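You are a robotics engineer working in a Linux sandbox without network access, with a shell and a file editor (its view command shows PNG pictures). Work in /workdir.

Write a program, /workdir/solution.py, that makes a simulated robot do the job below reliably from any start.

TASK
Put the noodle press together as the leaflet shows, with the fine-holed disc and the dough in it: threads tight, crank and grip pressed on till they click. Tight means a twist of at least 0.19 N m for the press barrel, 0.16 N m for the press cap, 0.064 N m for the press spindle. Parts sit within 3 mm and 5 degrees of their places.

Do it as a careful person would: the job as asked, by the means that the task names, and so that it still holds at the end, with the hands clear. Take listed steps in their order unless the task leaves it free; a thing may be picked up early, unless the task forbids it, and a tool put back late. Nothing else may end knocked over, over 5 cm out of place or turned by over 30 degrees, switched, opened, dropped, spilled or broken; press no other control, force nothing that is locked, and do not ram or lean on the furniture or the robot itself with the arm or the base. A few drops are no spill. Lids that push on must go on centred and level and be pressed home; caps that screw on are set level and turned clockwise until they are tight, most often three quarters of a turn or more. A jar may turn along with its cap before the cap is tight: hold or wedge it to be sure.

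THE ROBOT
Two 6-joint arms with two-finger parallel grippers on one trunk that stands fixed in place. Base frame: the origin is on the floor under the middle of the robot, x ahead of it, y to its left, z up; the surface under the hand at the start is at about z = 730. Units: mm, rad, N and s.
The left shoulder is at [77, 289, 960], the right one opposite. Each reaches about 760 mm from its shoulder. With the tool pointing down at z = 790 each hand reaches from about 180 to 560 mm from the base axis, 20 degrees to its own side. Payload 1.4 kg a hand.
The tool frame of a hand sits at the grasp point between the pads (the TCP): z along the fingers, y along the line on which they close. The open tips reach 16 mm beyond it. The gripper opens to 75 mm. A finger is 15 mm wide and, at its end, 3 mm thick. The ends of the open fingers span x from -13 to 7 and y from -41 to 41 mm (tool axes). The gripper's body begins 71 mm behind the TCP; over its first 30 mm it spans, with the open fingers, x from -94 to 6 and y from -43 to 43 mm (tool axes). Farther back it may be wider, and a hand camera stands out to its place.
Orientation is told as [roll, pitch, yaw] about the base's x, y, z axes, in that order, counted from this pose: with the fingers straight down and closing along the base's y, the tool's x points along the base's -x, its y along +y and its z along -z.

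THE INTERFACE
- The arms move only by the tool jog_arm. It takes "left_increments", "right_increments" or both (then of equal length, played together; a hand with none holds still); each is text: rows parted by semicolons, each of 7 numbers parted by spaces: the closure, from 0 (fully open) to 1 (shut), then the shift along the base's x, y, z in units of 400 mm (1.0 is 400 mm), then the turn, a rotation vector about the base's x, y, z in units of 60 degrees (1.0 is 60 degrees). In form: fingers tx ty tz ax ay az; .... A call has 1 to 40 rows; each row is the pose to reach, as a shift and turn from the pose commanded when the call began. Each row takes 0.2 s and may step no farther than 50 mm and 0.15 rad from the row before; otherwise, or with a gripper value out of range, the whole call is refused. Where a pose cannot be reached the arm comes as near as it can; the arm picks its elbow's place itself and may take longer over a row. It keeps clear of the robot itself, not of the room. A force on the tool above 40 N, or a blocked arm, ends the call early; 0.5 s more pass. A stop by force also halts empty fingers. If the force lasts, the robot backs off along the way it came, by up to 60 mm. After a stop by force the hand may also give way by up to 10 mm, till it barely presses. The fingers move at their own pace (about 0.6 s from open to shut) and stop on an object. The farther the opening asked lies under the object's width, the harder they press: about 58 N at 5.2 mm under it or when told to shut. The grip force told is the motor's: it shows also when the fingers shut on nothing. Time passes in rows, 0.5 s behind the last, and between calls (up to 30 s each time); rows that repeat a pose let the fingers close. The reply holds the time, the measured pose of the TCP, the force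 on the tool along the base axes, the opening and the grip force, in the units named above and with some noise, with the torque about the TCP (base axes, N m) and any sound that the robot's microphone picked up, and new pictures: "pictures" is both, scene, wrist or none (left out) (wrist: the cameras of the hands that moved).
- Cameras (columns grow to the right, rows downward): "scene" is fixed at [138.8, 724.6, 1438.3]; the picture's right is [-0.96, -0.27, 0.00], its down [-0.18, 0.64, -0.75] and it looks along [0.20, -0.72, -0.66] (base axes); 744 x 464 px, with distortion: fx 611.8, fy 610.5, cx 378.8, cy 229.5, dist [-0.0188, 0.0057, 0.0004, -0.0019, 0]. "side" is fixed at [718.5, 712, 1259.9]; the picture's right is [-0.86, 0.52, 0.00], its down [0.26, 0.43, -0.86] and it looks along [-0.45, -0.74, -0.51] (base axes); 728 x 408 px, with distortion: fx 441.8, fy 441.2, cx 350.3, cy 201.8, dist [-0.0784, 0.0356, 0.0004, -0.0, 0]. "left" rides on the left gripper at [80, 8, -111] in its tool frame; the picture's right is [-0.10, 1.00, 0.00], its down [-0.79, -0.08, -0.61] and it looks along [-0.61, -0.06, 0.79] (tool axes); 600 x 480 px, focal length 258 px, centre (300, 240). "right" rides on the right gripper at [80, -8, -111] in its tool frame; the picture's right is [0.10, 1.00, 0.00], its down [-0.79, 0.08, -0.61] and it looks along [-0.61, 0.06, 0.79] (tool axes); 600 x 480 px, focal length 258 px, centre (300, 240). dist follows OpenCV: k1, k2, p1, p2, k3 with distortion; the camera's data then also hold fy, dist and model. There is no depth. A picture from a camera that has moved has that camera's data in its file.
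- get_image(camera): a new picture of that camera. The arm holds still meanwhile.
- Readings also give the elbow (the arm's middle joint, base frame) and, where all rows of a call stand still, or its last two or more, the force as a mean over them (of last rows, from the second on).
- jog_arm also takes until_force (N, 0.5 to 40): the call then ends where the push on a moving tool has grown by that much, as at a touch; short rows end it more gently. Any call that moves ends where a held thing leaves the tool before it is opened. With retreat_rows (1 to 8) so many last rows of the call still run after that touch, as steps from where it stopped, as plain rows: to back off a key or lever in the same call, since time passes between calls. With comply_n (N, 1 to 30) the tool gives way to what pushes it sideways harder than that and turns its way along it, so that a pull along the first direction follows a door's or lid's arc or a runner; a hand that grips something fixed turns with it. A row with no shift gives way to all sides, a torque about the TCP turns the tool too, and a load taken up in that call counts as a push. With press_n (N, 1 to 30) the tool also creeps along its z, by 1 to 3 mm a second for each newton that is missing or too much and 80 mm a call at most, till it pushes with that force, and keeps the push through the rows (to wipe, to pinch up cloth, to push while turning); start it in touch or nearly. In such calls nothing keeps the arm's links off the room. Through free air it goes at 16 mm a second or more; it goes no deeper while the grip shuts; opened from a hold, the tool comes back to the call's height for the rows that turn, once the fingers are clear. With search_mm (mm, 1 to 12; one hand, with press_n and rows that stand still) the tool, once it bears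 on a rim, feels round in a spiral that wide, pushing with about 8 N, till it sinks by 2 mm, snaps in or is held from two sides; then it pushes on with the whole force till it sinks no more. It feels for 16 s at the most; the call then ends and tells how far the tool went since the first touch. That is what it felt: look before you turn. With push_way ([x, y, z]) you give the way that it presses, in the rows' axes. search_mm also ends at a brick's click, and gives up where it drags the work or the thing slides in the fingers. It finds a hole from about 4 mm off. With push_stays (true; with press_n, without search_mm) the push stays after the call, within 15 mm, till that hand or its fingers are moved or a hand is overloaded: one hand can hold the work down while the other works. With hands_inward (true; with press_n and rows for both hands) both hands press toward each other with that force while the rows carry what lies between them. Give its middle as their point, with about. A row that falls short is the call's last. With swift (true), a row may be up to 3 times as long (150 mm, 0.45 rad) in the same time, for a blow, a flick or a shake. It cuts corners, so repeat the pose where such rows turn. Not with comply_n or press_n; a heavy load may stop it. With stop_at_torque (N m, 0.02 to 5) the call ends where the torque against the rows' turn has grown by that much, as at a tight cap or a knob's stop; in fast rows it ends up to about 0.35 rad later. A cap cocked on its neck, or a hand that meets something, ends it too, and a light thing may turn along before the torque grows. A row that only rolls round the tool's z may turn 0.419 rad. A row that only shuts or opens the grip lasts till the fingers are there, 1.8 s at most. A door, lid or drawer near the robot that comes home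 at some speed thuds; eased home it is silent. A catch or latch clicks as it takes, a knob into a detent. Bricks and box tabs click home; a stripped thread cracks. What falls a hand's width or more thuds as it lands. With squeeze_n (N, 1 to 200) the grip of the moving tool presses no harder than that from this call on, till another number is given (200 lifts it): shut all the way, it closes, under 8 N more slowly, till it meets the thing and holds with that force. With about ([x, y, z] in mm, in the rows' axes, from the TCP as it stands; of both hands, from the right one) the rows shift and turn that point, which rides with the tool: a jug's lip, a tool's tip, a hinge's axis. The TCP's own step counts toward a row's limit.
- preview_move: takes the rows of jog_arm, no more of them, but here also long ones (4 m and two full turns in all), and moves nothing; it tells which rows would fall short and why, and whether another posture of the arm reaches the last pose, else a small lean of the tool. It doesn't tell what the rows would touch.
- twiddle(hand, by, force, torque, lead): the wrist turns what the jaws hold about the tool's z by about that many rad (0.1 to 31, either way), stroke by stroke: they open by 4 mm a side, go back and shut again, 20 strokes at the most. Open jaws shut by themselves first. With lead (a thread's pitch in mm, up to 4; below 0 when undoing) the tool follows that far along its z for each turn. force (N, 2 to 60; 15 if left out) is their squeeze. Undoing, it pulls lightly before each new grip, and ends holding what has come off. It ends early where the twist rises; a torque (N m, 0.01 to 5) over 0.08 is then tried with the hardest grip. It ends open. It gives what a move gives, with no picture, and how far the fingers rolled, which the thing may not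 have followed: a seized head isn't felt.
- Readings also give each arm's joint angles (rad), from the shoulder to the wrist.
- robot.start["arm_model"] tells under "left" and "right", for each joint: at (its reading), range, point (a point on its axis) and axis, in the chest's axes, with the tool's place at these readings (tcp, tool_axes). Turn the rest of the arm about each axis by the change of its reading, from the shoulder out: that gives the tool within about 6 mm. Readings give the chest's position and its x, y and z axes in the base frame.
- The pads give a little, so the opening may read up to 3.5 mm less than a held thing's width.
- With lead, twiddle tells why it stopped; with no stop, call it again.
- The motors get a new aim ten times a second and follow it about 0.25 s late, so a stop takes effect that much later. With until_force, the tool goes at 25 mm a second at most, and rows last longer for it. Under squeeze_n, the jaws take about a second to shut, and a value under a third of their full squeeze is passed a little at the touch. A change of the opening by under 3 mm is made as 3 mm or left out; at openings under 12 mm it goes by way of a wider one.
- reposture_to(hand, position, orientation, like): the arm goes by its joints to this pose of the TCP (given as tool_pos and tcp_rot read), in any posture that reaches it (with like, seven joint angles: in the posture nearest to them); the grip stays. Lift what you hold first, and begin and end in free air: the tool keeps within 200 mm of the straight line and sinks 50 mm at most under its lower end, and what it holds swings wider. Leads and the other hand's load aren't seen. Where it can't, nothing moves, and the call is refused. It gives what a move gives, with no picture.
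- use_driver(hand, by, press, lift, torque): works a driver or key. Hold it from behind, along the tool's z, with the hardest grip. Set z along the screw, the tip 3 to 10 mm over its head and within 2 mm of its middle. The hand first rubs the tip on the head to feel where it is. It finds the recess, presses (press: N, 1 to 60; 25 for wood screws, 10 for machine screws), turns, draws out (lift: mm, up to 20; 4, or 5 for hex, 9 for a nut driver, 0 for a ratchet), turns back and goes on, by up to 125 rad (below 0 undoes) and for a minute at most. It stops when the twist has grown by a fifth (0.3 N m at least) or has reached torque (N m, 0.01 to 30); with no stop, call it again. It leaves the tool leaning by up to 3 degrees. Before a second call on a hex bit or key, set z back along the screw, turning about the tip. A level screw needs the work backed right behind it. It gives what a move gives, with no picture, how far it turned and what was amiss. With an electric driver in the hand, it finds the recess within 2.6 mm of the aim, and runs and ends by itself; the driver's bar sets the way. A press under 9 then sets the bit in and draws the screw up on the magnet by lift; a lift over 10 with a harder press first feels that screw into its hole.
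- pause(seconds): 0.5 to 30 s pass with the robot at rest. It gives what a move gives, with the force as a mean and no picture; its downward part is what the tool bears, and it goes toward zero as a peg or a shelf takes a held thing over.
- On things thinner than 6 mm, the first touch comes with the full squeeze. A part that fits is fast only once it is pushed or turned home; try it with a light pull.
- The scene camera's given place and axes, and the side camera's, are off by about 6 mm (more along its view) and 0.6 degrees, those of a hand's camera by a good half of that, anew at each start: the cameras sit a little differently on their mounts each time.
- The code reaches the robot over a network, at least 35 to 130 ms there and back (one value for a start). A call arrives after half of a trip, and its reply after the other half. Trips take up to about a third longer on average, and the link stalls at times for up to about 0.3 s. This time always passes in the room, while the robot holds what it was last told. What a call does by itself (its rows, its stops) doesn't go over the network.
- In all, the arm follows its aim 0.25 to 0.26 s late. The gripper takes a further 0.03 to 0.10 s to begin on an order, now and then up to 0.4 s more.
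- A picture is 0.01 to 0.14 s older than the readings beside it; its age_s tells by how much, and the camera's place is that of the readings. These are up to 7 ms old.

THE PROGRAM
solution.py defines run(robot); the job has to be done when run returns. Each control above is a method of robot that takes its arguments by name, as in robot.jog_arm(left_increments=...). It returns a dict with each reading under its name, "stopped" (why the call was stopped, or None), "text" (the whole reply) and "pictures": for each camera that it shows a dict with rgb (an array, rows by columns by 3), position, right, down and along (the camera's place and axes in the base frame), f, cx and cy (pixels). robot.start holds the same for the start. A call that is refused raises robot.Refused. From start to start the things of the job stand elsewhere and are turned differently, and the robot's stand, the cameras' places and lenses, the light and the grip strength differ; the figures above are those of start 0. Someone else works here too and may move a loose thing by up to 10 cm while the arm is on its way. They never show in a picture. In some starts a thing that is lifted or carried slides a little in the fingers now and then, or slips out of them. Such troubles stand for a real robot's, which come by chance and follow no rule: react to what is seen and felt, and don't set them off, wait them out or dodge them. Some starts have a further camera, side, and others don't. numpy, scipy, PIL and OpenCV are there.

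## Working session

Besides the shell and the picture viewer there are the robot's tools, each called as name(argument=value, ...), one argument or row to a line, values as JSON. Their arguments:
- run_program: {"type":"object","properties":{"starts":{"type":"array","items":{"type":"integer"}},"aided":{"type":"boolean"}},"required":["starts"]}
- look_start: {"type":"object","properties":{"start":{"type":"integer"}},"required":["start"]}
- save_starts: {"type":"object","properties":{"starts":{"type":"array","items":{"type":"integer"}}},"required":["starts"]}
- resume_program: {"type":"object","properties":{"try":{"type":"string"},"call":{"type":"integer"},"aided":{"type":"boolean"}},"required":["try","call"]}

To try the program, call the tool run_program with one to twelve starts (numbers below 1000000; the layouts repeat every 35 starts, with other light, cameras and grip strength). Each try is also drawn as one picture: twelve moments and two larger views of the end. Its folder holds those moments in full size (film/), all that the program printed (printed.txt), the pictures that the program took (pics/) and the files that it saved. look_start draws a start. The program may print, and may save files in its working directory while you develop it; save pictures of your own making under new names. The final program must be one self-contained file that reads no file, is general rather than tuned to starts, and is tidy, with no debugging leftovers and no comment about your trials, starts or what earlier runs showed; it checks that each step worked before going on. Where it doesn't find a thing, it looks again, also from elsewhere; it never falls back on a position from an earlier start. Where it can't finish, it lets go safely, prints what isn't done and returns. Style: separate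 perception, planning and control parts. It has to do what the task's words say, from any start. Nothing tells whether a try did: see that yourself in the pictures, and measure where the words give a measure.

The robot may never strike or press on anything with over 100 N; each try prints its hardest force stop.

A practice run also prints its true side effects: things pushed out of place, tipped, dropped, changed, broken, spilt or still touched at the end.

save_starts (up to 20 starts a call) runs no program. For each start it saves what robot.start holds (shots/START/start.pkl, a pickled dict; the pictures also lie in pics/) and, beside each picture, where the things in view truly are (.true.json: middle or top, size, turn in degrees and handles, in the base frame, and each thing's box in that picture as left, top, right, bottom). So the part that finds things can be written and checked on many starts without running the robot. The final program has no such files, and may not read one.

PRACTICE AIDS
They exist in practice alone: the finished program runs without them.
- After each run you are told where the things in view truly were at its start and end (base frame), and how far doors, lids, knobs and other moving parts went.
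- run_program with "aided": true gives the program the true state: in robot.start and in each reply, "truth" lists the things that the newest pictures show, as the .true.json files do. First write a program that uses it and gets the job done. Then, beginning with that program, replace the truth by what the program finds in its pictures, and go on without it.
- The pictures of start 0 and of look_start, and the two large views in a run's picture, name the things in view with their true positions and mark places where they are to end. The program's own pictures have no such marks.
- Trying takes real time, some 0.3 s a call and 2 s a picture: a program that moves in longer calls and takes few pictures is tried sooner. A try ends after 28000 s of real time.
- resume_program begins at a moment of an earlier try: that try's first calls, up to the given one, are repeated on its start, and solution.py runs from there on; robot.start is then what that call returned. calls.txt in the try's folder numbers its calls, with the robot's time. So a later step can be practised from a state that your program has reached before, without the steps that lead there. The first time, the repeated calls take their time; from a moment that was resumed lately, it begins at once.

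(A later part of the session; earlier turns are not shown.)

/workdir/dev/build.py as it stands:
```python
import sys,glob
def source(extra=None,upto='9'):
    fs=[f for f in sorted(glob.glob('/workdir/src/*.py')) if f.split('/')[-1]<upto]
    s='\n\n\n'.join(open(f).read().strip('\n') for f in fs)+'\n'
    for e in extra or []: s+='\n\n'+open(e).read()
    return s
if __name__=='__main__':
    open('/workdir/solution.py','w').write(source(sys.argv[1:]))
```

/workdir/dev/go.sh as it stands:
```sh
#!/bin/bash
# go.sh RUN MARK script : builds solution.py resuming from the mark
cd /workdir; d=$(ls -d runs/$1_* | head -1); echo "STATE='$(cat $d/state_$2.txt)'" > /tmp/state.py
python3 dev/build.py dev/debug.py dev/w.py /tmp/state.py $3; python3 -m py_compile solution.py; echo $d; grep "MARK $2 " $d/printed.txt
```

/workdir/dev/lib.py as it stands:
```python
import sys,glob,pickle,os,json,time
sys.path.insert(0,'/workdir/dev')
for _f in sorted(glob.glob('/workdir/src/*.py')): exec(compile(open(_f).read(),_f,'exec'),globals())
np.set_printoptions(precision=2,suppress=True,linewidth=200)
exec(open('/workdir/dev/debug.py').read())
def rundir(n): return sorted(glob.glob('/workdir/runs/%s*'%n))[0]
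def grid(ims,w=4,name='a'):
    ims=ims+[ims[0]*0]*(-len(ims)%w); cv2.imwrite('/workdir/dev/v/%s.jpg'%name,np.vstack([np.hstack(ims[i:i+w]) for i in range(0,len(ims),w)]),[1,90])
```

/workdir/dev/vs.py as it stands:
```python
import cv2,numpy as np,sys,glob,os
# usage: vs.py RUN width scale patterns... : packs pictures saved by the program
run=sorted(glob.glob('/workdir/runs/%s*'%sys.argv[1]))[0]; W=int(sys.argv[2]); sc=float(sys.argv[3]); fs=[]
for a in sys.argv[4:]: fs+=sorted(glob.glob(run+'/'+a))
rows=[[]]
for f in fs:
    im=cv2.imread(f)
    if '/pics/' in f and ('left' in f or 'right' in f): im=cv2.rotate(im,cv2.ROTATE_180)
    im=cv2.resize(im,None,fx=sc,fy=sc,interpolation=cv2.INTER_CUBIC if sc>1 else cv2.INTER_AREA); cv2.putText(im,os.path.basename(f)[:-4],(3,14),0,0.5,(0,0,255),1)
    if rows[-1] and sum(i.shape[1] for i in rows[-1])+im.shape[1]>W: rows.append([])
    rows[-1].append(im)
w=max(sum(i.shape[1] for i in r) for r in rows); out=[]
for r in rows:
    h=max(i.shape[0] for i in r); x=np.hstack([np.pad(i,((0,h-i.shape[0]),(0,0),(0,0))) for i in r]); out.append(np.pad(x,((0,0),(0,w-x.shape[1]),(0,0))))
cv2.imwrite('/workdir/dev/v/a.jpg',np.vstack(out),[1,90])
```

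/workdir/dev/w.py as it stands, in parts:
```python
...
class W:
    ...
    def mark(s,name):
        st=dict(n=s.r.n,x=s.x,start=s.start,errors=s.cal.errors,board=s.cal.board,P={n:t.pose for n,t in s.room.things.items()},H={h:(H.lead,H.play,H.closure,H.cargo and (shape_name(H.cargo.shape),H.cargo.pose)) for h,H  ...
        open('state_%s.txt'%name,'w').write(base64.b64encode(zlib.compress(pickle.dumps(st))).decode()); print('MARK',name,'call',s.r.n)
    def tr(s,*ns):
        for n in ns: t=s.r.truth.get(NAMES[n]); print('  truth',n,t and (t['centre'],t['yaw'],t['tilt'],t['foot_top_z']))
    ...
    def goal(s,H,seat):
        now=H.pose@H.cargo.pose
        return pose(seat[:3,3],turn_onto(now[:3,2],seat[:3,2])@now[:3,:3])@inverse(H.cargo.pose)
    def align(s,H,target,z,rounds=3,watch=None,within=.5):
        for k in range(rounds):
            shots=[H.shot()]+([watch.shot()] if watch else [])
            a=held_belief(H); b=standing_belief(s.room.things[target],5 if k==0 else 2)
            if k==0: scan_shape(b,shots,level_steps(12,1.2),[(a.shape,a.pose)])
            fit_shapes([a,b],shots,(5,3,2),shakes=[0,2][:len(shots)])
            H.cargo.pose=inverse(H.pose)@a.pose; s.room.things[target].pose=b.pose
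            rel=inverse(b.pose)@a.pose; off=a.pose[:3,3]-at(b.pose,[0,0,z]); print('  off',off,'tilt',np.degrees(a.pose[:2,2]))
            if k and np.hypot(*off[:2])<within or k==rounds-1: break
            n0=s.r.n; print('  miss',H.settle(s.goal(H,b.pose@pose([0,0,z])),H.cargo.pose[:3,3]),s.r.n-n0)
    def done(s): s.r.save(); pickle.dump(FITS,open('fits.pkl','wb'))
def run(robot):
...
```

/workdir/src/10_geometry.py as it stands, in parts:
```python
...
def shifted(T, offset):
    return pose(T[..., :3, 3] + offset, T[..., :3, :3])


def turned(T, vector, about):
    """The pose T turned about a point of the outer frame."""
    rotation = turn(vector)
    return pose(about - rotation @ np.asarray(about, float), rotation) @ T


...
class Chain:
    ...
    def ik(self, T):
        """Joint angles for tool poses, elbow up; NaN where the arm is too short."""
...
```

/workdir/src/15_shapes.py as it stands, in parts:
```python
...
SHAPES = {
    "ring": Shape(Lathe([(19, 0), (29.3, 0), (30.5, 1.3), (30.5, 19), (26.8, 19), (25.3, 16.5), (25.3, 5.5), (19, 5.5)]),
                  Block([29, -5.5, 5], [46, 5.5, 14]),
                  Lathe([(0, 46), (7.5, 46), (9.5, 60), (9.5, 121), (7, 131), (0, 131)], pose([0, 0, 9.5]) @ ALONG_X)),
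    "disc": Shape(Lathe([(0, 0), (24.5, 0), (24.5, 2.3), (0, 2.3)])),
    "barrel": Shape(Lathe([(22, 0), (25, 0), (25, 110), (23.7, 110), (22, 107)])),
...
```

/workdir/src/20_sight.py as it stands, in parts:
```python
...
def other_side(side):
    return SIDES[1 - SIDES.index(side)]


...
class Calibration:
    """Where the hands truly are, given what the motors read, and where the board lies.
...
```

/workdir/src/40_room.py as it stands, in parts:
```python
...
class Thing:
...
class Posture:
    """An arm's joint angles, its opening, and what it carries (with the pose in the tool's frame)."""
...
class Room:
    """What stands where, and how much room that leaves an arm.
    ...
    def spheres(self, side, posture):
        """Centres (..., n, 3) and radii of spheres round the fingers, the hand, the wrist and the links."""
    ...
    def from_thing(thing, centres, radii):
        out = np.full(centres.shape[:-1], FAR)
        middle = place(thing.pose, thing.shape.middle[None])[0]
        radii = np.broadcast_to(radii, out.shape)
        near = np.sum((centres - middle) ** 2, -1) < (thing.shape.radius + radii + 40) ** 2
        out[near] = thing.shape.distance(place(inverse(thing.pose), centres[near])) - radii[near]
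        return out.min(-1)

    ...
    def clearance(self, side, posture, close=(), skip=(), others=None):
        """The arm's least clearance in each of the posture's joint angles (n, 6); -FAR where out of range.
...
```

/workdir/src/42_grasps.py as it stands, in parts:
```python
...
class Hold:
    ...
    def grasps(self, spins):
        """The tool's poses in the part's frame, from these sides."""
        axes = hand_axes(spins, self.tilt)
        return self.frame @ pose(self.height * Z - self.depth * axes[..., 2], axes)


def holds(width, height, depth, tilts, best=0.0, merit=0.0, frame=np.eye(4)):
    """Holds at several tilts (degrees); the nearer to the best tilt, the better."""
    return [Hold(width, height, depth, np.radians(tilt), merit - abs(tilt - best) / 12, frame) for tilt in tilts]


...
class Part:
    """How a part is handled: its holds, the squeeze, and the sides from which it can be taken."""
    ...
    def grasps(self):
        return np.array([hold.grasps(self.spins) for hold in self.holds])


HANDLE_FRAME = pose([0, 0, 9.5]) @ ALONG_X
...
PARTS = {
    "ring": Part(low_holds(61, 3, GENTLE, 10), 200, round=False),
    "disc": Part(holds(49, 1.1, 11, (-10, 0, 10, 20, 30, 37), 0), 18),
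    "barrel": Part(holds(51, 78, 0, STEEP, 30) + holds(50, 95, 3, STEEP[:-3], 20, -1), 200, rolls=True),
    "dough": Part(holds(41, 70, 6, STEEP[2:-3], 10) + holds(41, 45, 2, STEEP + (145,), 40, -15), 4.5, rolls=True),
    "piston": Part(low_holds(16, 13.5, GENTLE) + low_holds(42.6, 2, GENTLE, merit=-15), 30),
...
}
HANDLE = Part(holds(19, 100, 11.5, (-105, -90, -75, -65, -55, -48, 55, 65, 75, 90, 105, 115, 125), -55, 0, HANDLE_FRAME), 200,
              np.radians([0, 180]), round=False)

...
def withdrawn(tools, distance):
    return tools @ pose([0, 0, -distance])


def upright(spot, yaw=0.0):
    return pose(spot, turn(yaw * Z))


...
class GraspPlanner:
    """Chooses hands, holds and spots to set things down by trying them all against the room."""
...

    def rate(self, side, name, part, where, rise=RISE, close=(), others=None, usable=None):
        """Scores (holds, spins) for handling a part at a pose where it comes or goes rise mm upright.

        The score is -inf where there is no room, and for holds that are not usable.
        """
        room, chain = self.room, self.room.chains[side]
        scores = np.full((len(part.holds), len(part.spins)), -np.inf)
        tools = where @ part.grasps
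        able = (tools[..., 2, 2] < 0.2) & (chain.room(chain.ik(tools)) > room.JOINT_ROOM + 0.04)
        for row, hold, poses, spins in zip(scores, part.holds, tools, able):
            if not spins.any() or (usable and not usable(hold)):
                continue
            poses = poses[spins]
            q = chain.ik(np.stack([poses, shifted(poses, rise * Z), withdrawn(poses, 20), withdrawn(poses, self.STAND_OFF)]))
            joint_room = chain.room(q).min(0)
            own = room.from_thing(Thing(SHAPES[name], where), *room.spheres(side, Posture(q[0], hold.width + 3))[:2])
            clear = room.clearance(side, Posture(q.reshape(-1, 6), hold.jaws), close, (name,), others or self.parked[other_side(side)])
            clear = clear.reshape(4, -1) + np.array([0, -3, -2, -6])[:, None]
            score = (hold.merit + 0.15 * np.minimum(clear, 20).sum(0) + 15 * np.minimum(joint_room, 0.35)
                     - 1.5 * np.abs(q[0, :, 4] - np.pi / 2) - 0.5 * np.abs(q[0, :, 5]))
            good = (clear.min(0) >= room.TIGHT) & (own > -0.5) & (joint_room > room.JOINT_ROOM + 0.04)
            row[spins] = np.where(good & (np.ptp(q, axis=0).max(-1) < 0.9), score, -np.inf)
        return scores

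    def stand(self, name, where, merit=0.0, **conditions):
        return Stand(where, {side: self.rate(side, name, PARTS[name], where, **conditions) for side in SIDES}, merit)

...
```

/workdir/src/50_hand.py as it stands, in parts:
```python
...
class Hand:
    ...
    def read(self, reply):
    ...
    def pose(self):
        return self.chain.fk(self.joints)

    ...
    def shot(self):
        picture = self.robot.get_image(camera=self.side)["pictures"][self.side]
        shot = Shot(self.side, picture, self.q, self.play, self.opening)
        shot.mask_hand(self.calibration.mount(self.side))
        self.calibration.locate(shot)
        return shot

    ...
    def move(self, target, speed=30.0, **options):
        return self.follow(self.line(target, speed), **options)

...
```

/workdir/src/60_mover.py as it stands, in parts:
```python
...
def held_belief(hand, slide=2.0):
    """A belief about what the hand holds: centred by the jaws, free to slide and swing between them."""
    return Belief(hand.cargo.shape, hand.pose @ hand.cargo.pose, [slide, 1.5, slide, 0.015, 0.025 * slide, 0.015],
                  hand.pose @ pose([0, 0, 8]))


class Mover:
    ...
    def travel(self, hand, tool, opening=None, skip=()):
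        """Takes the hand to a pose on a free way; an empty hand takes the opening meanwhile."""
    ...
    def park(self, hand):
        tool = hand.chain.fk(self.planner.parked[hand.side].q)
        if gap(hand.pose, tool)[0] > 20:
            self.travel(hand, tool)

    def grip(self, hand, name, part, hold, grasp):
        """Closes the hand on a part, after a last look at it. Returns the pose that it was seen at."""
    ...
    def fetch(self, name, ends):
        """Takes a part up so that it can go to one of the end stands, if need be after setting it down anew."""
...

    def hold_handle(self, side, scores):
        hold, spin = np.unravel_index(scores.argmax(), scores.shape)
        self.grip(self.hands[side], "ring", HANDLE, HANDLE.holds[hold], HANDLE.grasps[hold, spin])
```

View /workdir/dev/v/a.jpg

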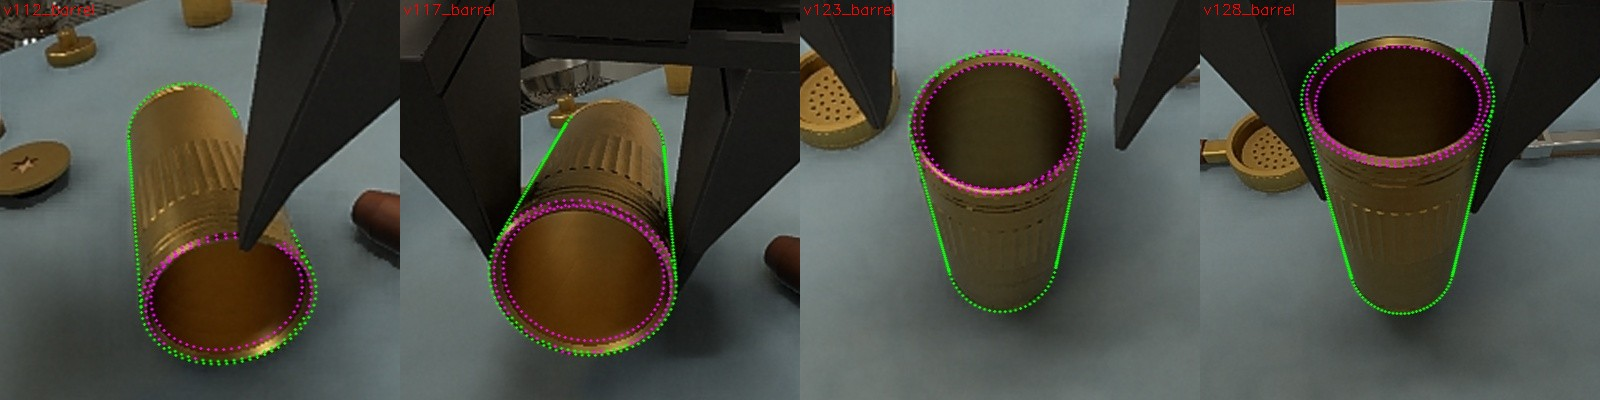

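```bash
cd /workdir && python3 - <<'E'
p='/workdir/src/42_grasps.py'; s=open(p).read()
old=s[s.index('    def rate(self'):s.index('    def stand(self')]
new='''    def rate(self, side, name, part, where, rise=RISE, close=(), others=None, usable=None, sweep=0.0):
        """Scores (holds, spins) for handling a part at a pose where it comes or goes rise mm upright.

        With sweep it is also turned clockwise there by that angle. The score is -inf where there is
        no room, and for holds that are not usable.
        """
        room, chain = self.room, self.room.chains[side]
        scores = np.full((len(part.holds), len(part.spins)), -np.inf)
        tools = where @ part.grasps
        able = (tools[..., 2, 2] < 0.2) & (chain.room(chain.ik(tools)) > room.JOINT_ROOM + 0.04)
        for row, hold, poses, spins in zip(scores, part.holds, tools, able):
            if not spins.any() or (usable and not usable(hold)):
                continue
            poses = poses[spins]
            way = [poses, shifted(poses, rise * Z), withdrawn(poses, 20), withdrawn(poses, self.STAND_OFF)]
            way += [turned(poses, -share * sweep * Z, where[:3, 3]) for share in (0.33, 0.67, 1.0) if sweep]
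            q = chain.ik(np.stack(way))
            joint_room = chain.room(q).min(0)
            own = room.from_thing(Thing(SHAPES[name], where), *room.spheres(side, Posture(q[0], hold.width + 3))[:2])
            clear = room.clearance(side, Posture(q.reshape(-1, 6), hold.jaws), close, (name,), others or self.parked[other_side(side)])
            clear = clear.reshape(len(way), -1) - np.array([0, 3, 2, 6, 0, 0, 0])[:len(way), None]
            score = (hold.merit + 0.6 * np.minimum(clear, 20).mean(0) + 15 * np.minimum(joint_room, 0.35)
                     - 1.5 * np.abs(q[0, :, 4] - np.pi / 2) - 0.5 * np.abs(q[0, :, 5]))
            good = (clear.min(0) >= room.TIGHT) & (own > -0.5) & (joint_room > room.JOINT_ROOM + 0.04)
            row[spins] = np.where(good & (np.ptp(q[:4], axis=0).max(-1) < 0.9), score, -np.inf)
        return scores

'''
s=s.replace(old,new)
s=s.replace('''HANDLE = Part(holds(19, 100, 11.5, (-105, -90, -75, -65, -55, -48, 55, 65, 75, 90, 105, 115, 125), -55, 0, HANDLE_FRAME), 200,
              np.radians([0, 180]), round=False)''','''HANDLE = Part(holds(19, 110, 11.5, (-58, -52, -46), -30, 0, HANDLE_FRAME), 200, np.array([np.pi]), round=False)''')
open(p,'w').write(s)
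p='/workdir/src/60_mover.py'; s=open(p).read()
s=s[:s.index('    def hold_handle')]
open(p,'w').write(s)
E
cat >> dev/lib.py <<'E'
class FakeRobot:
    Refused=Exception
def offline(run,mark):
    import base64,zlib
    st=pickle.loads(zlib.decompress(base64.b64decode(open(rundir(run)+'/state_%s.txt'%mark).read())))
    cal=Calibration(st['start']); cal.errors=st['errors']; cal.board=st['board']; room=Room(cal)
    for n,P in st['P'].items(): room.things[n]=Thing(SHAPES[n.split('#')[0]],P)
    gp=GraspPlanner(room); room.postures=dict(gp.parked); return cal,room,gp
E
cat > dev/t6.py <<'E'
from lib import *
cal,room,gp=offline('011','disc')
for yaw in(90,120,150):
  ring=upright([350,-175,742],np.radians(yaw)); room.things['ring'].pose=ring
  s=gp.rate('left','ring',HANDLE,ring,5,('disc',)); print(s.ravel())
  for h in(1,2):
    po=Posture(cal.chains['left'].ik(ring@HANDLE.grasps[h,0]),19)
    for n,z in(('barrel',10),('cap',106),('spindle',115)):
        r=gp.rate('right',n,PARTS[n],ring@pose([0,0,z]),25,('ring','disc'),po,lambda h:h.tilt==0,1.6)
        for hold,row in zip(PARTS[n].holds,r):
            if hold.tilt==0: print(yaw,h,n,hold.height,{int((np.degrees(a)+yaw+180)%360-180):round(x) for a,x in zip(PARTS[n].spins,row) if x>-99})
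E
python3 dev/t6.py
```

```text
[10.36 10.66 10.8 ]
90 1 barrel 78 {15: 10}
90 1 barrel 95 {15: 12}
90 1 cap 8.5 {15: 15}
90 1 cap 23.0 {0: 11, 15: 14, 30: 12}
90 1 spindle 103 {}
90 2 barrel 78 {0: 11, 15: 14}
90 2 barrel 95 {90: 11, 105: 8, 120: 9, 135: 9, 0: 11, 15: 15, 30: 13, 45: 10, 60: 11, 75: 13}
90 2 cap 8.5 {90: 15, 105: 11, 120: 13, 135: 13, 0: 15, 15: 17, 30: 15, 45: 13, 60: 14, 75: 16}
90 2 cap 23.0 {90: 13, 105: 13, 120: 13, 135: 11, 0: 12, 15: 14, 30: 14, 45: 14, 60: 13, 75: 14}
90 2 spindle 103 {}
[-inf -inf -inf]
120 1 barrel 78 {}
120 1 barrel 95 {}
120 1 cap 8.5 {}
120 1 cap 23.0 {60: 11}
120 1 spindle 103 {}
120 2 barrel 78 {}
120 2 barrel 95 {120: 9, 60: 13}
120 2 cap 8.5 {45: 16, 60: 16}
120 2 cap 23.0 {0: 10, 15: 13, 30: 13, 45: 14, 60: 14, 75: 12}
120 2 spindle 103 {}
[-inf -inf -inf]
150 1 barrel 78 {}
150 1 barrel 95 {}
150 1 cap 8.5 {105: 13}
150 1 cap 23.0 {90: 13, 105: 14, 120: 10}
150 1 spindle 103 {}
150 2 barrel 78 {}
150 2 barrel 95 {0: 10, 15: 13, 30: 13, 45: 13, 60: 13, 75: 13, 90: 13, 105: 13, 120: 10}
150 2 cap 8.5 {0: 14, 15: 17, 30: 17, 45: 16, 60: 16, 75: 16, 90: 17, 105: 17, 120: 12}
150 2 cap 23.0 {0: 12, 15: 14, 30: 14, 45: 14, 60: 14, 75: 14, 90: 14, 105: 14, 120: 13, 135: 10}
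150 2 spindle 103 {}
```

```bash
cd /workdir && cat > dev/x6.py <<'E'
def hold_handle(w,side='left'):
    ring=w.P('ring'); s=w.gp.rate(side,'ring',HANDLE,ring,5,('disc','barrel')); print('  handle',s.ravel())
    w.m.grip(w.H[side],'ring',HANDLE,HANDLE.holds[2],HANDLE.grasps[2,0]); w.st(w.H[side])
def script(w):
    L,R,m=w.L,w.R,w.m
    ring=w.P('ring'); ring[2,3]=742; po=Posture(L.chain.ik(ring@HANDLE.grasps[2,0]),19)
    end=w.gp.stand('barrel',ring@pose([0,0,10]),rise=25,close=('ring','disc'),usable=lambda h:h.tilt==0,others=po,sweep=1.6); end.scores['left'][:]=-np.inf
    H,t=m.fetch('barrel',[end]); w.st(R); w.tr('barrel')
    m.park(R); hold_handle(w)
    m.travel(R,shifted(t.release,[0,0,45])); R.move(shifted(t.release,[0,0,18]),8); w.mark('barrelnear')
    w.align(R,'ring',26,within=.7); w.tr('barrel','ring'); w.st(R); w.mark('barrelover')
    for k in range(4):
        R.move(shifted(w.goal(R,w.P('ring')@pose([0,0,20-5*k])),[0,0,0]),30,touch=True,rest=2); w.st(R); w.align(R,'ring',20,1); w.tr('barrel')
    w.mark('barrelin')
E
dev/go.sh 011 disc dev/x6.py
```

```text
runs/011_start0
MARK disc call 109
```

resume_program(
  try="011_start0",
  call=109,
  aided=true,
)

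```text
start 0: the program ran to its end; ended at 277 s after 50 calls; force stops 0; side effects: pr board is still touched; pr ring is still touched; pr barrel is still touched; picture: runs/013_start0/film.png
truly, at the start (base frame, mm): fine-holed disc middle [279.0, 185.0, 753.0], turned -90.0 degrees; dough roll middle [495.0, 226.0, 783.0], turned -161.0 degrees; press piston middle [384.0, 268.0, 754.0], turned 86.0 degrees; press barrel middle [290.0, 0.0, 767.0], turned 54.0 degrees; press cap middle [209.0, -92.0, 757.0], turned 25.0 degrees; press spindle middle [459.0, -360.0, 801.0], turned -90.0 degrees; press crank middle [349.0, -365.0, 764.0], turned -90.0 degrees; wooden crank grip middle [472.0, -31.0, 753.0], turned 129.0 degrees; star disc middle [279.0, 100.0, 753.0], turned -90.0 degrees; blue parts board middle [369.0, -70.0, 753.0], turned -90.0 degrees; press ring middle [409.0, -40.0, 751.0], turned -90.0 degrees; ribbon disc middle [279.0, 270.0, 753.0], turned -90.0 degrees; noodle press leaflet middle [701.0, 155.0, 863.0], turned -88.0 degrees
truly, at the end (base frame, mm): fine-holed disc middle [364.0, -174.0, 747.0], turned -91.0 degrees; dough roll middle [495.0, 226.0, 783.0], turned -161.0 degrees; press piston middle [384.0, 268.0, 754.0], turned 86.0 degrees; press barrel middle [364.0, -174.0, 814.0], turned 167.0 degrees; press cap middle [209.0, -92.0, 757.0], turned 25.0 degrees; press spindle middle [459.0, -360.0, 801.0], turned -90.0 degrees; press crank middle [349.0, -365.0, 764.0], turned -90.0 degrees; wooden crank grip middle [472.0, -31.0, 753.0], turned 129.0 degrees; blue parts board middle [369.0, -70.0, 753.0], turned -90.0 degrees; press ring middle [363.0, -125.0, 751.0], turned -89.0 degrees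; star disc middle [279.0, 100.0, 753.0], turned -90.0 degrees; ribbon disc middle [279.0, 270.0, 753.0], turned -90.0 degrees; noodle press leaflet middle [701.0, 155.0, 863.0], turned -88.0 degrees; grey parts board middle [549.0, -200.0, 396.0], turned -90.0 degrees
0.06 -0.69] m 0.73 s 0.60 d [0.29 0.23 0.95]
  off [0.25 1.18 2.77] tilt [0.05 0.1 ]
  miss [ 0.03 -0.02 -0.48] 5
  fit 143 barrel step [0.11 0.01 0.03] [0.88 2.41 0.02] m 0.72 s 1.00 d [0.23 0.11 0.31]
  fit 143 ring step [-0.09 -0.95  0.39] [-0.13 -0.03  0.07] m 0.74 s 0.51 d [0.28 0.25 0.94]
  off [-3.25 -1.46 -0.8 ] tilt [2.77 1.87]
  miss [ 0.06 -0.76 -0.71] 7
  fit 151 barrel step [ 0.73 -0.1  -0.26] [-0.03  1.21  0.  ] m 0.66 s 1.00 d [0.23 0.11 0.33]
  fit 151 ring step [0.96 0.02 0.24] [-0.09 -0.03 -0.13] m 0.75 s 0.51 d [0.3  0.25 0.94]
  off [-3.28 -1.57 -0.68] tilt [2.06 0.87]
  truth barrel ([364.0, -174.0, 821.0], 167.0, 1, [765.0, 877.0])
  truth ring ([363.0, -125.0, 752.0], -89.0, 0, [742.0, 761.0])
  st 151  right pos [ 352.54 -176.92  864.9 ] F [ 0.9  0.8 -2.2] T [ 0.02  0.08 -0.01] w 49.2 gf 57.1 None []
MARK barrelover call 151
  st 152  right pos [ 351.66 -176.09  858.79] F [ 3.3  0.5 -2.8] T [0.03 0.03 0.03] w 49.2 gf 57.4 None []
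  fit 153 barrel step [-0.23 -0.04  0.12] [ 0.58 -0.47 -0.03] m 0.69 s 1.00 d [0.22 0.11 0.33]
  fit 153 ring step [0.09 0.24 0.22] [-0.09 -0.05 -0.12] m 0.75 s 0.55 d [0.32 0.24 0.92]
  off [-1.02 -1.52 -1.3 ] tilt [0.34 1.27]
  truth barrel ([364.0, -173.0, 815.0], 167.0, 2, [758.0, 871.0])
  st 154  right pos [ 351.95 -176.03  857.36] F [0.3 1.  1. ] T [ 0.02 -0.01 -0.02] w 49.2 gf 57.3 None []
  fit 155 barrel step [ 0.17 -0.06 -0.31] [ 0.02  0.03 -0.01] m 0.69 s 1.00 d [0.22 0.11 0.32]
  fit 155 ring step [-0.43  0.33 -0.12] [-0.07 -0.05  0.11] m 0.75 s 0.55 d [0.32 0.24 0.92]
  off [-0.64 -1.46 -2.38] tilt [0.4 1. ]
  truth barrel ([365.0, -174.0, 814.0], 167.0, 3, [758.0, 871.0])
  st 156  right pos [ 352.21 -176.25  857.19] F [2.4 0.8 5.6] T [ 0.07 -0.03 -0.01] w 49.2 gf 57.1 None []
  fit 157 barrel step [-0.01  0.03  0.04] [ 0.04 -0.01 -0.01] m 0.70 s 1.00 d [0.22 0.11 0.32]
  fit 157 ring step [ 0.52 -0.07 -0.12] [-0.06 -0.06 -0.02] m 0.76 s 0.55 d [0.31 0.25 0.89]
  off [-0.67 -1.43 -2.54] tilt [0.27 0.91]
  truth barrel ([365.0, -174.0, 814.0], 167.0, 3, [757.0, 871.0])
  st 158  right pos [ 351.88 -176.07  856.9 ] F [ 2.2 -1.   7.4] T [ 0.07 -0.03  0.  ] w 49.2 gf 57.3 None []
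  fit 159 barrel step [-0.15  0.22  0.08] [-1.07 -0.04  0.03] m 0.69 s 1.00 d [0.22 0.11 0.32]
  fit 159 ring step [-0.28  0.06 -0.3 ] [-0.1  -0.03  0.01] m 0.75 s 0.55 d [0.32 0.23 0.9 ]
  off [-1.08  0.49 -2.71] tilt [ 0.56 -0.11]
  truth barrel ([364.0, -174.0, 814.0], 167.0, 3, [757.0, 871.0])
MARK barrelin call 159
```

```bash
cd /workdir; cat runs/013_start0/printed.txt | cut -c1-200 | sed -n 8,70p; python3 dev/vs.py 013 1600 1 'v13*' 'v14*' 'v15*' 'v16*' 'v17*'
```

```text
  truth barrel ([263.0, -247.0, 825.0], -171.0, 0, [770.0, 881.0])
  handle [10.13 10.37 10.46]
  fit 131 ring step [ 2.73 -9.98 -0.91] [ 0.1   0.07 -0.03] m 0.88 s 0.87 d [0.25 2.31 0.62]
  st 134  left pos [352.69 -67.04 759.04] F [-1.   2.9  1.8] T [-0.15 -0.01 -0.1 ] w 18.0 gf 58.7 None []
MARK barrelnear call 136
  fit 137 barrel step [-0.06 -0.    0.29] [-0.06  0.07 -0.02] m 0.71 s 1.00 d [0.22 0.11 0.34]
  fit 137 ring step [-0.36 -2.28  0.47] [-0.16 -0.06 -0.69] m 0.73 s 0.60 d [0.29 0.23 0.95]
  off [0.25 1.18 2.77] tilt [0.05 0.1 ]
  miss [ 0.03 -0.02 -0.48] 5
  fit 143 barrel step [0.11 0.01 0.03] [0.88 2.41 0.02] m 0.72 s 1.00 d [0.23 0.11 0.31]
  fit 143 ring step [-0.09 -0.95  0.39] [-0.13 -0.03  0.07] m 0.74 s 0.51 d [0.28 0.25 0.94]
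  off [-3.25 -1.46 -0.8 ] tilt [2.77 1.87]
  miss [ 0.06 -0.76 -0.71] 7
  fit 151 barrel step [ 0.73 -0.1  -0.26] [-0.03  1.21  0.  ] m 0.66 s 1.00 d [0.23 0.11 0.33]
  fit 151 ring step [0.96 0.02 0.24] [-0.09 -0.03 -0.13] m 0.75 s 0.51 d [0.3  0.25 0.94]
  off [-3.28 -1.57 -0.68] tilt [2.06 0.87]
  truth barrel ([364.0, -174.0, 821.0], 167.0, 1, [765.0, 877.0])
  truth ring ([363.0, -125.0, 752.0], -89.0, 0, [742.0, 761.0])
  st 151  right pos [ 352.54 -176.92  864.9 ] F [ 0.9  0.8 -2.2] T [ 0.02  0.08 -0.01] w 49.2 gf 57.1 None []
MARK barrelover call 151
  st 152  right pos [ 351.66 -176.09  858.79] F [ 3.3  0.5 -2.8] T [0.03 0.03 0.03] w 49.2 gf 57.4 None []
  fit 153 barrel step [-0.23 -0.04  0.12] [ 0.58 -0.47 -0.03] m 0.69 s 1.00 d [0.22 0.11 0.33]
  fit 153 ring step [0.09 0.24 0.22] [-0.09 -0.05 -0.12] m 0.75 s 0.55 d [0.32 0.24 0.92]
  off [-1.02 -1.52 -1.3 ] tilt [0.34 1.27]
  truth barrel ([364.0, -173.0, 815.0], 167.0, 2, [758.0, 871.0])
  st 154  right pos [ 351.95 -176.03  857.36] F [0.3 1.  1. ] T [ 0.02 -0.01 -0.02] w 49.2 gf 57.3 None []
  fit 155 barrel step [ 0.17 -0.06 -0.31] [ 0.02  0.03 -0.01] m 0.69 s 1.00 d [0.22 0.11 0.32]
  fit 155 ring step [-0.43  0.33 -0.12] [-0.07 -0.05  0.11] m 0.75 s 0.55 d [0.32 0.24 0.92]
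  off [-0.64 -1.46 -2.38] tilt [0.4 1. ]
  truth barrel ([365.0, -174.0, 814.0], 167.0, 3, [758.0, 871.0])
  st 156  right pos [ 352.21 -176.25  857.19] F [2.4 0.8 5.6] T [ 0.07 -0.03 -0.01] w 49.2 gf 57.1 None []
  fit 157 barrel step [-0.01  0.03  0.04] [ 0.04 -0.01 -0.01] m 0.70 s 1.00 d [0.22 0.11 0.32]
  fit 157 ring step [ 0.52 -0.07 -0.12] [-0.06 -0.06 -0.02] m 0.76 s 0.55 d [0.31 0.25 0.89]
  off [-0.67 -1.43 -2.54] tilt [0.27 0.91]
  truth barrel ([365.0, -174.0, 814.0], 167.0, 3, [757.0, 871.0])
  st 158  right pos [ 351.88 -176.07  856.9 ] F [ 2.2 -1.   7.4] T [ 0.07 -0.03  0.  ] w 49.2 gf 57.3 None []
  fit 159 barrel step [-0.15  0.22  0.08] [-1.07 -0.04  0.03] m 0.69 s 1.00 d [0.22 0.11 0.32]
  fit 159 ring step [-0.28  0.06 -0.3 ] [-0.1  -0.03  0.01] m 0.75 s 0.55 d [0.32 0.23 0.9 ]
  off [-1.08  0.49 -2.71] tilt [ 0.56 -0.11]
  truth barrel ([364.0, -174.0, 814.0], 167.0, 3, [757.0, 871.0])
MARK barrelin call 159
```

View /workdir/dev/v/a.jpg

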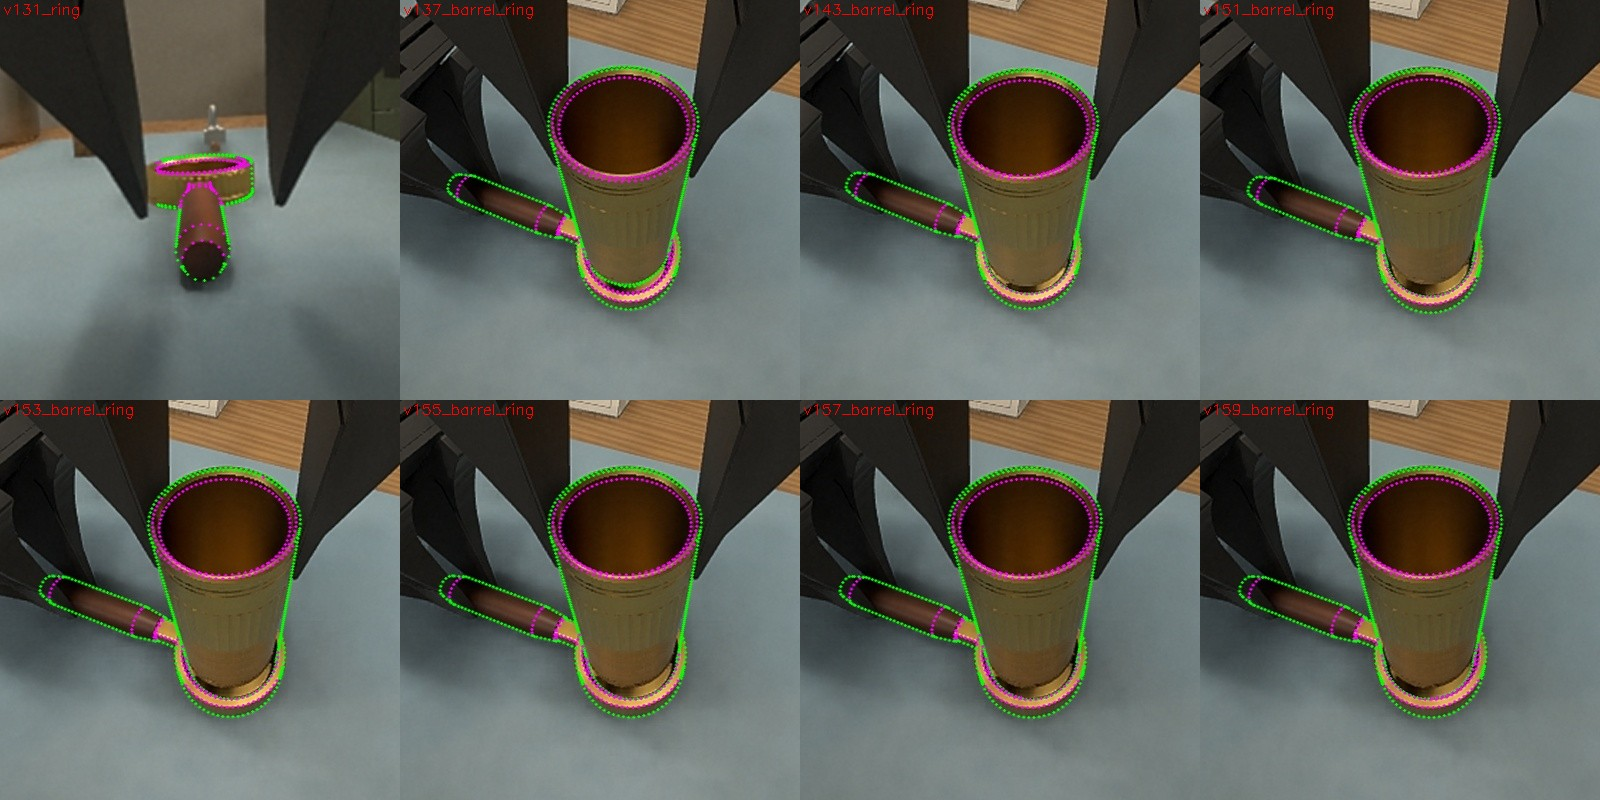

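```bash
cd /workdir && python3 - <<'E'
p='/workdir/dev/w.py'; s=open(p).read()
s=s.replace("a=held_belief(H); b=","a=held_belief(H); a.spread*=[.2,.2,.2,.05,.02,.05]; b=")
s=s.replace("    def done(s)",'''    def tw(s,H,n,**k):
        r=s.r.twiddle(hand=H.side,**k); H.read(r); H.lead=np.zeros(6); H.closure=1-H.opening/75; s.st(H,'twiddle %s'%k); s.r.get_image(camera=H.side); s.tr(*n); return r
    def done(s)''')
open(p,'w').write(s)
E
cat > dev/x7.py <<'E'
def script(w):
    L,R,m=w.L,w.R,w.m
    w.align(R,'ring',26,rounds=2,within=.7); w.tr('barrel','ring'); w.st(R)
    R.move(w.goal(R,w.P('ring')@pose([0,0,13])),5,touch=True,rest=2); w.st(R); R.shot(); w.tr('barrel'); w.mark('barrelin')
    for k in range(8):
        r=w.tw(R,('barrel','ring'),by=1.5 if k<3 else 6,force=20,torque=0.3,lead=3)
        if k==1: w.mark('barrel2')
        if 'twist' in r['text'] and 'no stop' not in r['text'] and k>2: break
    w.mark('barreltight')
E
dev/go.sh 013 barrelnear dev/x7.py
```

```text
runs/013_start0
MARK barrelnear call 136
```

resume_program(
  try="013_start0",
  call=136,
  aided=true,
)

```text
start 0: the program ran to its end; ended at 686 s after 28 calls; force stops 0; side effects: pr ring is still touched; pr barrel is still touched; picture: runs/014_start0/film.png
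truly, at the start (base frame, mm): fine-holed disc middle [279.0, 185.0, 753.0], turned -90.0 degrees; dough roll middle [495.0, 226.0, 783.0], turned -161.0 degrees; press piston middle [384.0, 268.0, 754.0], turned 86.0 degrees; press barrel middle [290.0, 0.0, 767.0], turned 54.0 degrees; press cap middle [209.0, -92.0, 757.0], turned 25.0 degrees; press spindle middle [459.0, -360.0, 801.0], turned -90.0 degrees; press crank middle [349.0, -365.0, 764.0], turned -90.0 degrees; wooden crank grip middle [472.0, -31.0, 753.0], turned 129.0 degrees; star disc middle [279.0, 100.0, 753.0], turned -90.0 degrees; blue parts board middle [369.0, -70.0, 753.0], turned -90.0 degrees; press ring middle [409.0, -40.0, 751.0], turned -90.0 degrees; ribbon disc middle [279.0, 270.0, 753.0], turned -90.0 degrees; noodle press leaflet middle [701.0, 155.0, 863.0], turned -88.0 degrees
truly, at the end (base frame, mm): fine-holed disc middle [371.0, -175.0, 748.0], turned -91.0 degrees; dough roll middle [495.0, 226.0, 783.0], turned -161.0 degrees; press piston middle [384.0, 268.0, 754.0], turned 86.0 degrees; press barrel middle [372.0, -175.0, 811.0], turned 99.0 degrees; press cap middle [209.0, -92.0, 757.0], turned 25.0 degrees; press spindle middle [459.0, -360.0, 801.0], turned -90.0 degrees; press crank middle [349.0, -366.0, 764.0], turned -90.0 degrees; wooden crank grip middle [472.0, -31.0, 753.0], turned 129.0 degrees; blue parts board middle [369.0, -70.0, 753.0], turned -90.0 degrees; press ring middle [369.0, -126.0, 752.0], turned -89.0 degrees; star disc middle [279.0, 100.0, 753.0], turned -90.0 degrees; ribbon disc middle [279.0, 270.0, 753.0], turned -90.0 degrees; noodle press leaflet middle [701.0, 155.0, 863.0], turned -88.0 degrees; grey parts board middle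 [549.0, -200.0, 396.0], turned -90.0 degrees
.75  829.24] F [1.5 1.3 0.4] T [-0.03  0.04 -0.03] w 74.8 gf 0.0 None ['fingers rolled: 0.052', 'strokes: 3']
  truth barrel ([365.0, -176.0, 811.0], 82.0, 0, [756.0, 866.0])
  truth ring ([364.0, -126.0, 751.0], -89.0, 0, [742.0, 761.0])
MARK barrel2 call 152
  st 153 twiddle {'by': 1.5, 'force': 20, 'torque': 0.3, 'lead': 3} right pos [ 354.19 -181.    807.08] F [-3.3 -0.1  1.8] T [-0.01 -0.36  0.03] w 50.2 gf 17.6 the arm has no room for the strokes ['fingers rolled: 0.052', 'strokes: 3', 'stopped: the arm has no room for the strokes']
  truth barrel ([366.0, -176.0, 811.0], 82.0, 0, [756.0, 866.0])
  truth ring ([365.0, -126.0, 751.0], -89.0, 0, [742.0, 761.0])
  st 155 twiddle {'by': 6, 'force': 20, 'torque': 0.3, 'lead': 3} right pos [ 356.09 -178.98  804.44] F [1.7 0.7 3.1] T [-0.04 -0.05  0.  ] w 50.8 gf 16.6 the arm has no room for the strokes ['fingers rolled: 0.052', 'strokes: 3', 'stopped: the arm has no room for the strokes']
  truth barrel ([366.0, -176.0, 811.0], 103.0, 1, [756.0, 866.0])
  truth ring ([365.0, -126.0, 752.0], -89.0, 1, [742.0, 762.0])
  st 157 twiddle {'by': 6, 'force': 20, 'torque': 0.3, 'lead': 3} right pos [ 356.61 -179.42  804.58] F [0.2 0.2 1.1] T [-0.02  0.07  0.01] w 75.0 gf 0.0 None ['fingers rolled: 0.052', 'strokes: 3']
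  truth barrel ([367.0, -176.0, 811.0], 111.0, 1, [756.0, 867.0])
  truth ring ([365.0, -126.0, 752.0], -89.0, 1, [741.0, 762.0])
  st 159 twiddle {'by': 6, 'force': 20, 'torque': 0.3, 'lead': 3} right pos [ 358.7  -173.98  806.11] F [1.1 0.  0.8] T [0.05 0.04 0.03] w 74.6 gf 0.1 None ['fingers rolled: 0.454', 'strokes: 3']
  truth barrel ([370.0, -176.0, 812.0], 100.0, 2, [756.0, 868.0])
  truth ring ([367.0, -126.0, 752.0], -89.0, 2, [741.0, 763.0])
  st 161 twiddle {'by': 6, 'force': 20, 'torque': 0.3, 'lead': 3} right pos [ 361.81 -170.12  807.72] F [ 1.3 -0.6  1.1] T [0.04 0.07 0.07] w 75.0 gf 0.1 None ['fingers rolled: 0.297', 'strokes: 3']
  truth barrel ([372.0, -175.0, 812.0], 93.0, 3, [756.0, 868.0])
  truth ring ([368.0, -126.0, 752.0], -88.0, 3, [741.0, 764.0])
  st 163 twiddle {'by': 6, 'force': 20, 'torque': 0.3, 'lead': 3} right pos [ 359.94 -168.57  805.03] F [0.9 0.5 3.3] T [-0.06 -0.14  0.08] w 50.2 gf 16.8 the arm has no room for the strokes ['fingers rolled: 0.052', 'strokes: 3', 'stopped: the arm has no room for the strokes']
  truth barrel ([372.0, -175.0, 811.0], 99.0, 2, [756.0, 867.0])
  truth ring ([369.0, -126.0, 752.0], -89.0, 2, [741.0, 763.0])
MARK barreltight call 164
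```

```bash
cd /workdir; cat runs/014_start0/printed.txt | cut -c1-420 | head -30
```

```text
  fit 137 barrel step [ 0.03  0.01 -0.09] [-0.  0. -0.] m 0.71 s 1.00 d [0.17 0.09 0.24]
  fit 137 ring step [ 1.04 -2.57  0.5 ] [-0.2  -0.05 -1.18] m 0.74 s 0.61 d [0.29 0.24 0.94]
  off [0.27 0.88 3.65] tilt [-0.27  0.11]
  miss [-0.15 -0.38  0.55] 8
  fit 146 barrel step [ 0.03 -0.01 -0.12] [-0. -0. -0.] m 0.71 s 1.00 d [0.17 0.09 0.24]
  fit 146 ring step [-0.94 -0.95  0.15] [-0.17 -0.02  0.25] m 0.76 s 0.60 d [0.27 0.23 0.94]
  off [0.55 0.5  0.37] tilt [0.71 0.31]
  truth barrel ([364.0, -174.0, 821.0], 169.0, 1, [766.0, 877.0])
  truth ring ([363.0, -125.0, 751.0], -90.0, 0, [742.0, 761.0])
  st 146  right pos [ 353.32 -176.15  865.31] F [-1.9 -0.1 -1.3] T [ 0.06  0.02 -0.05] w 49.4 gf 57.3 None []
  st 147  right pos [ 353.25 -176.19  854.9 ] F [ 0.6 -1.5  1.4] T [0.44 0.   0.01] w 49.4 gf 57.7 None []
  truth barrel ([364.0, -174.0, 812.0], 169.0, 0, [757.0, 867.0])
MARK barrelin call 148
  st 149 twiddle {'by': 1.5, 'force': 20, 'torque': 0.3, 'lead': 3} right pos [ 349.26 -176.66  850.14] F [0.3 0.2 0.7] T [-0.03  0.04  0.04] w 74.8 gf 0.0 None ['fingers rolled: 1.501', 'strokes: 2']
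  truth barrel ([364.0, -175.0, 811.0], 82.0, 0, [756.0, 866.0])
  truth ring ([363.0, -125.0, 752.0], -89.0, 0, [742.0, 761.0])
  st 151 twiddle {'by': 1.5, 'force': 20, 'torque': 0.3, 'lead': 3} right pos [ 353.73 -177.75  829.24] F [1.5 1.3 0.4] T [-0.03  0.04 -0.03] w 74.8 gf 0.0 None ['fingers rolled: 0.052', 'strokes: 3']
  truth barrel ([365.0, -176.0, 811.0], 82.0, 0, [756.0, 866.0])
  truth ring ([364.0, -126.0, 751.0], -89.0, 0, [742.0, 761.0])
MARK barrel2 call 152
  st 153 twiddle {'by': 1.5, 'force': 20, 'torque': 0.3, 'lead': 3} right pos [ 354.19 -181.    807.08] F [-3.3 -0.1  1.8] T [-0.01 -0.36  0.03] w 50.2 gf 17.6 the arm has no room for the strokes ['fingers rolled: 0.052', 'strokes: 3', 'stopped: the arm has no room for the strokes']
  truth barrel ([366.0, -176.0, 811.0], 82.0, 0, [756.0, 866.0])
  truth ring ([365.0, -126.0, 751.0], -89.0, 0, [742.0, 761.0])
  st 155 twiddle {'by': 6, 'force': 20, 'torque': 0.3, 'lead': 3} right pos [ 356.09 -178.98  804.44] F [1.7 0.7 3.1] T [-0.04 -0.05  0.  ] w 50.8 gf 16.6 the arm has no room for the strokes ['fingers rolled: 0.052', 'strokes: 3', 'stopped: the arm has no room for the strokes']
  truth barrel ([366.0, -176.0, 811.0], 103.0, 1, [756.0, 866.0])
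  truth ring ([365.0, -126.0, 752.0], -89.0, 1, [742.0, 762.0])
  st 157 twiddle {'by': 6, 'force': 20, 'torque': 0.3, 'lead': 3} right pos [ 356.61 -179.42  804.58] F [0.2 0.2 1.1] T [-0.02  0.07  0.01] w 75.0 gf 0.0 None ['fingers rolled: 0.052', 'strokes: 3']
  truth barrel ([367.0, -176.0, 811.0], 111.0, 1, [756.0, 867.0])
  truth ring ([365.0, -126.0, 752.0], -89.0, 1, [741.0, 762.0])
  st 159 twiddle {'by': 6, 'force': 20, 'torque': 0.3, 'lead': 3} right pos [ 358.7  -173.98  806.11] F [1.1 0.  0.8] T [0.05 0.04 0.03] w 74.6 gf 0.1 None ['fingers rolled: 0.454', 'strokes: 3']
```

```bash
cd /workdir && sed -n 146,164p runs/014_start0/calls.txt | tr '\n' ';'; grep -A22 -- '--- 151 ' runs/014_start0/texts.txt | grep -v '^left\|chest'; ls -la --time-style=full-iso runs/014_start0/pics | awk '{print $7,$9}' | tail -22 | grep png
```

```text
146 265.0 s get_image;147 266.9 s jog_arm;148 266.9 s get_image;149 273.5 s twiddle;150 273.6 s get_image;151 335.6 s twiddle;152 335.7 s get_image;153 391.7 s twiddle;154 391.7 s get_image;155 446.8 s twiddle;156 446.9 s get_image;157 507.8 s twiddle;158 507.8 s get_image;159 568.3 s twiddle;160 568.3 s get_image;161 634.1 s twiddle;162 634.2 s get_image;163 686.1 s twiddle;164 686.2 s get_image;--- 151 twiddle {'hand': 'right', 'by': 1.5, 'force': 20, 'torque': 0.3, 'lead': 3}
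t: 335.6
right_tool_pos: [366.6, -172.2, 829.9]
right_tcp_rot: [0.007, 0.019, -1.782]
right_ft_force: [1.5, 1.3, 0.4]
right_mean force: [0.2, 0.73, 0.93]
right_wrist_torque: [-0.03, 0.04, -0.03]
right_grip_width: 74.8
right_gripper_force: 0.0
right_joint angles: [0.271, 0.3, 0.0, 2.114, 0.714, 1.557, 2.051]
right_elbow: [153.8, -274.0, 1212.0]
stops so far: 1, the hardest at 40 N
00:00:00.000000000 172_right.png
00:00:00.000000000 182_right.png
00:00:00.000000000 184_right.png
00:00:00.000000000 187_right.png
00:00:00.000000000 190_right.png
00:00:00.000000000 193_right.png
00:00:00.000000000 196_right.png
00:00:00.000000000 199_right.png
00:00:00.000000000 202_right.png
00:00:00.000000000 205_right.png
00:00:00.000000000 208_right.png
```

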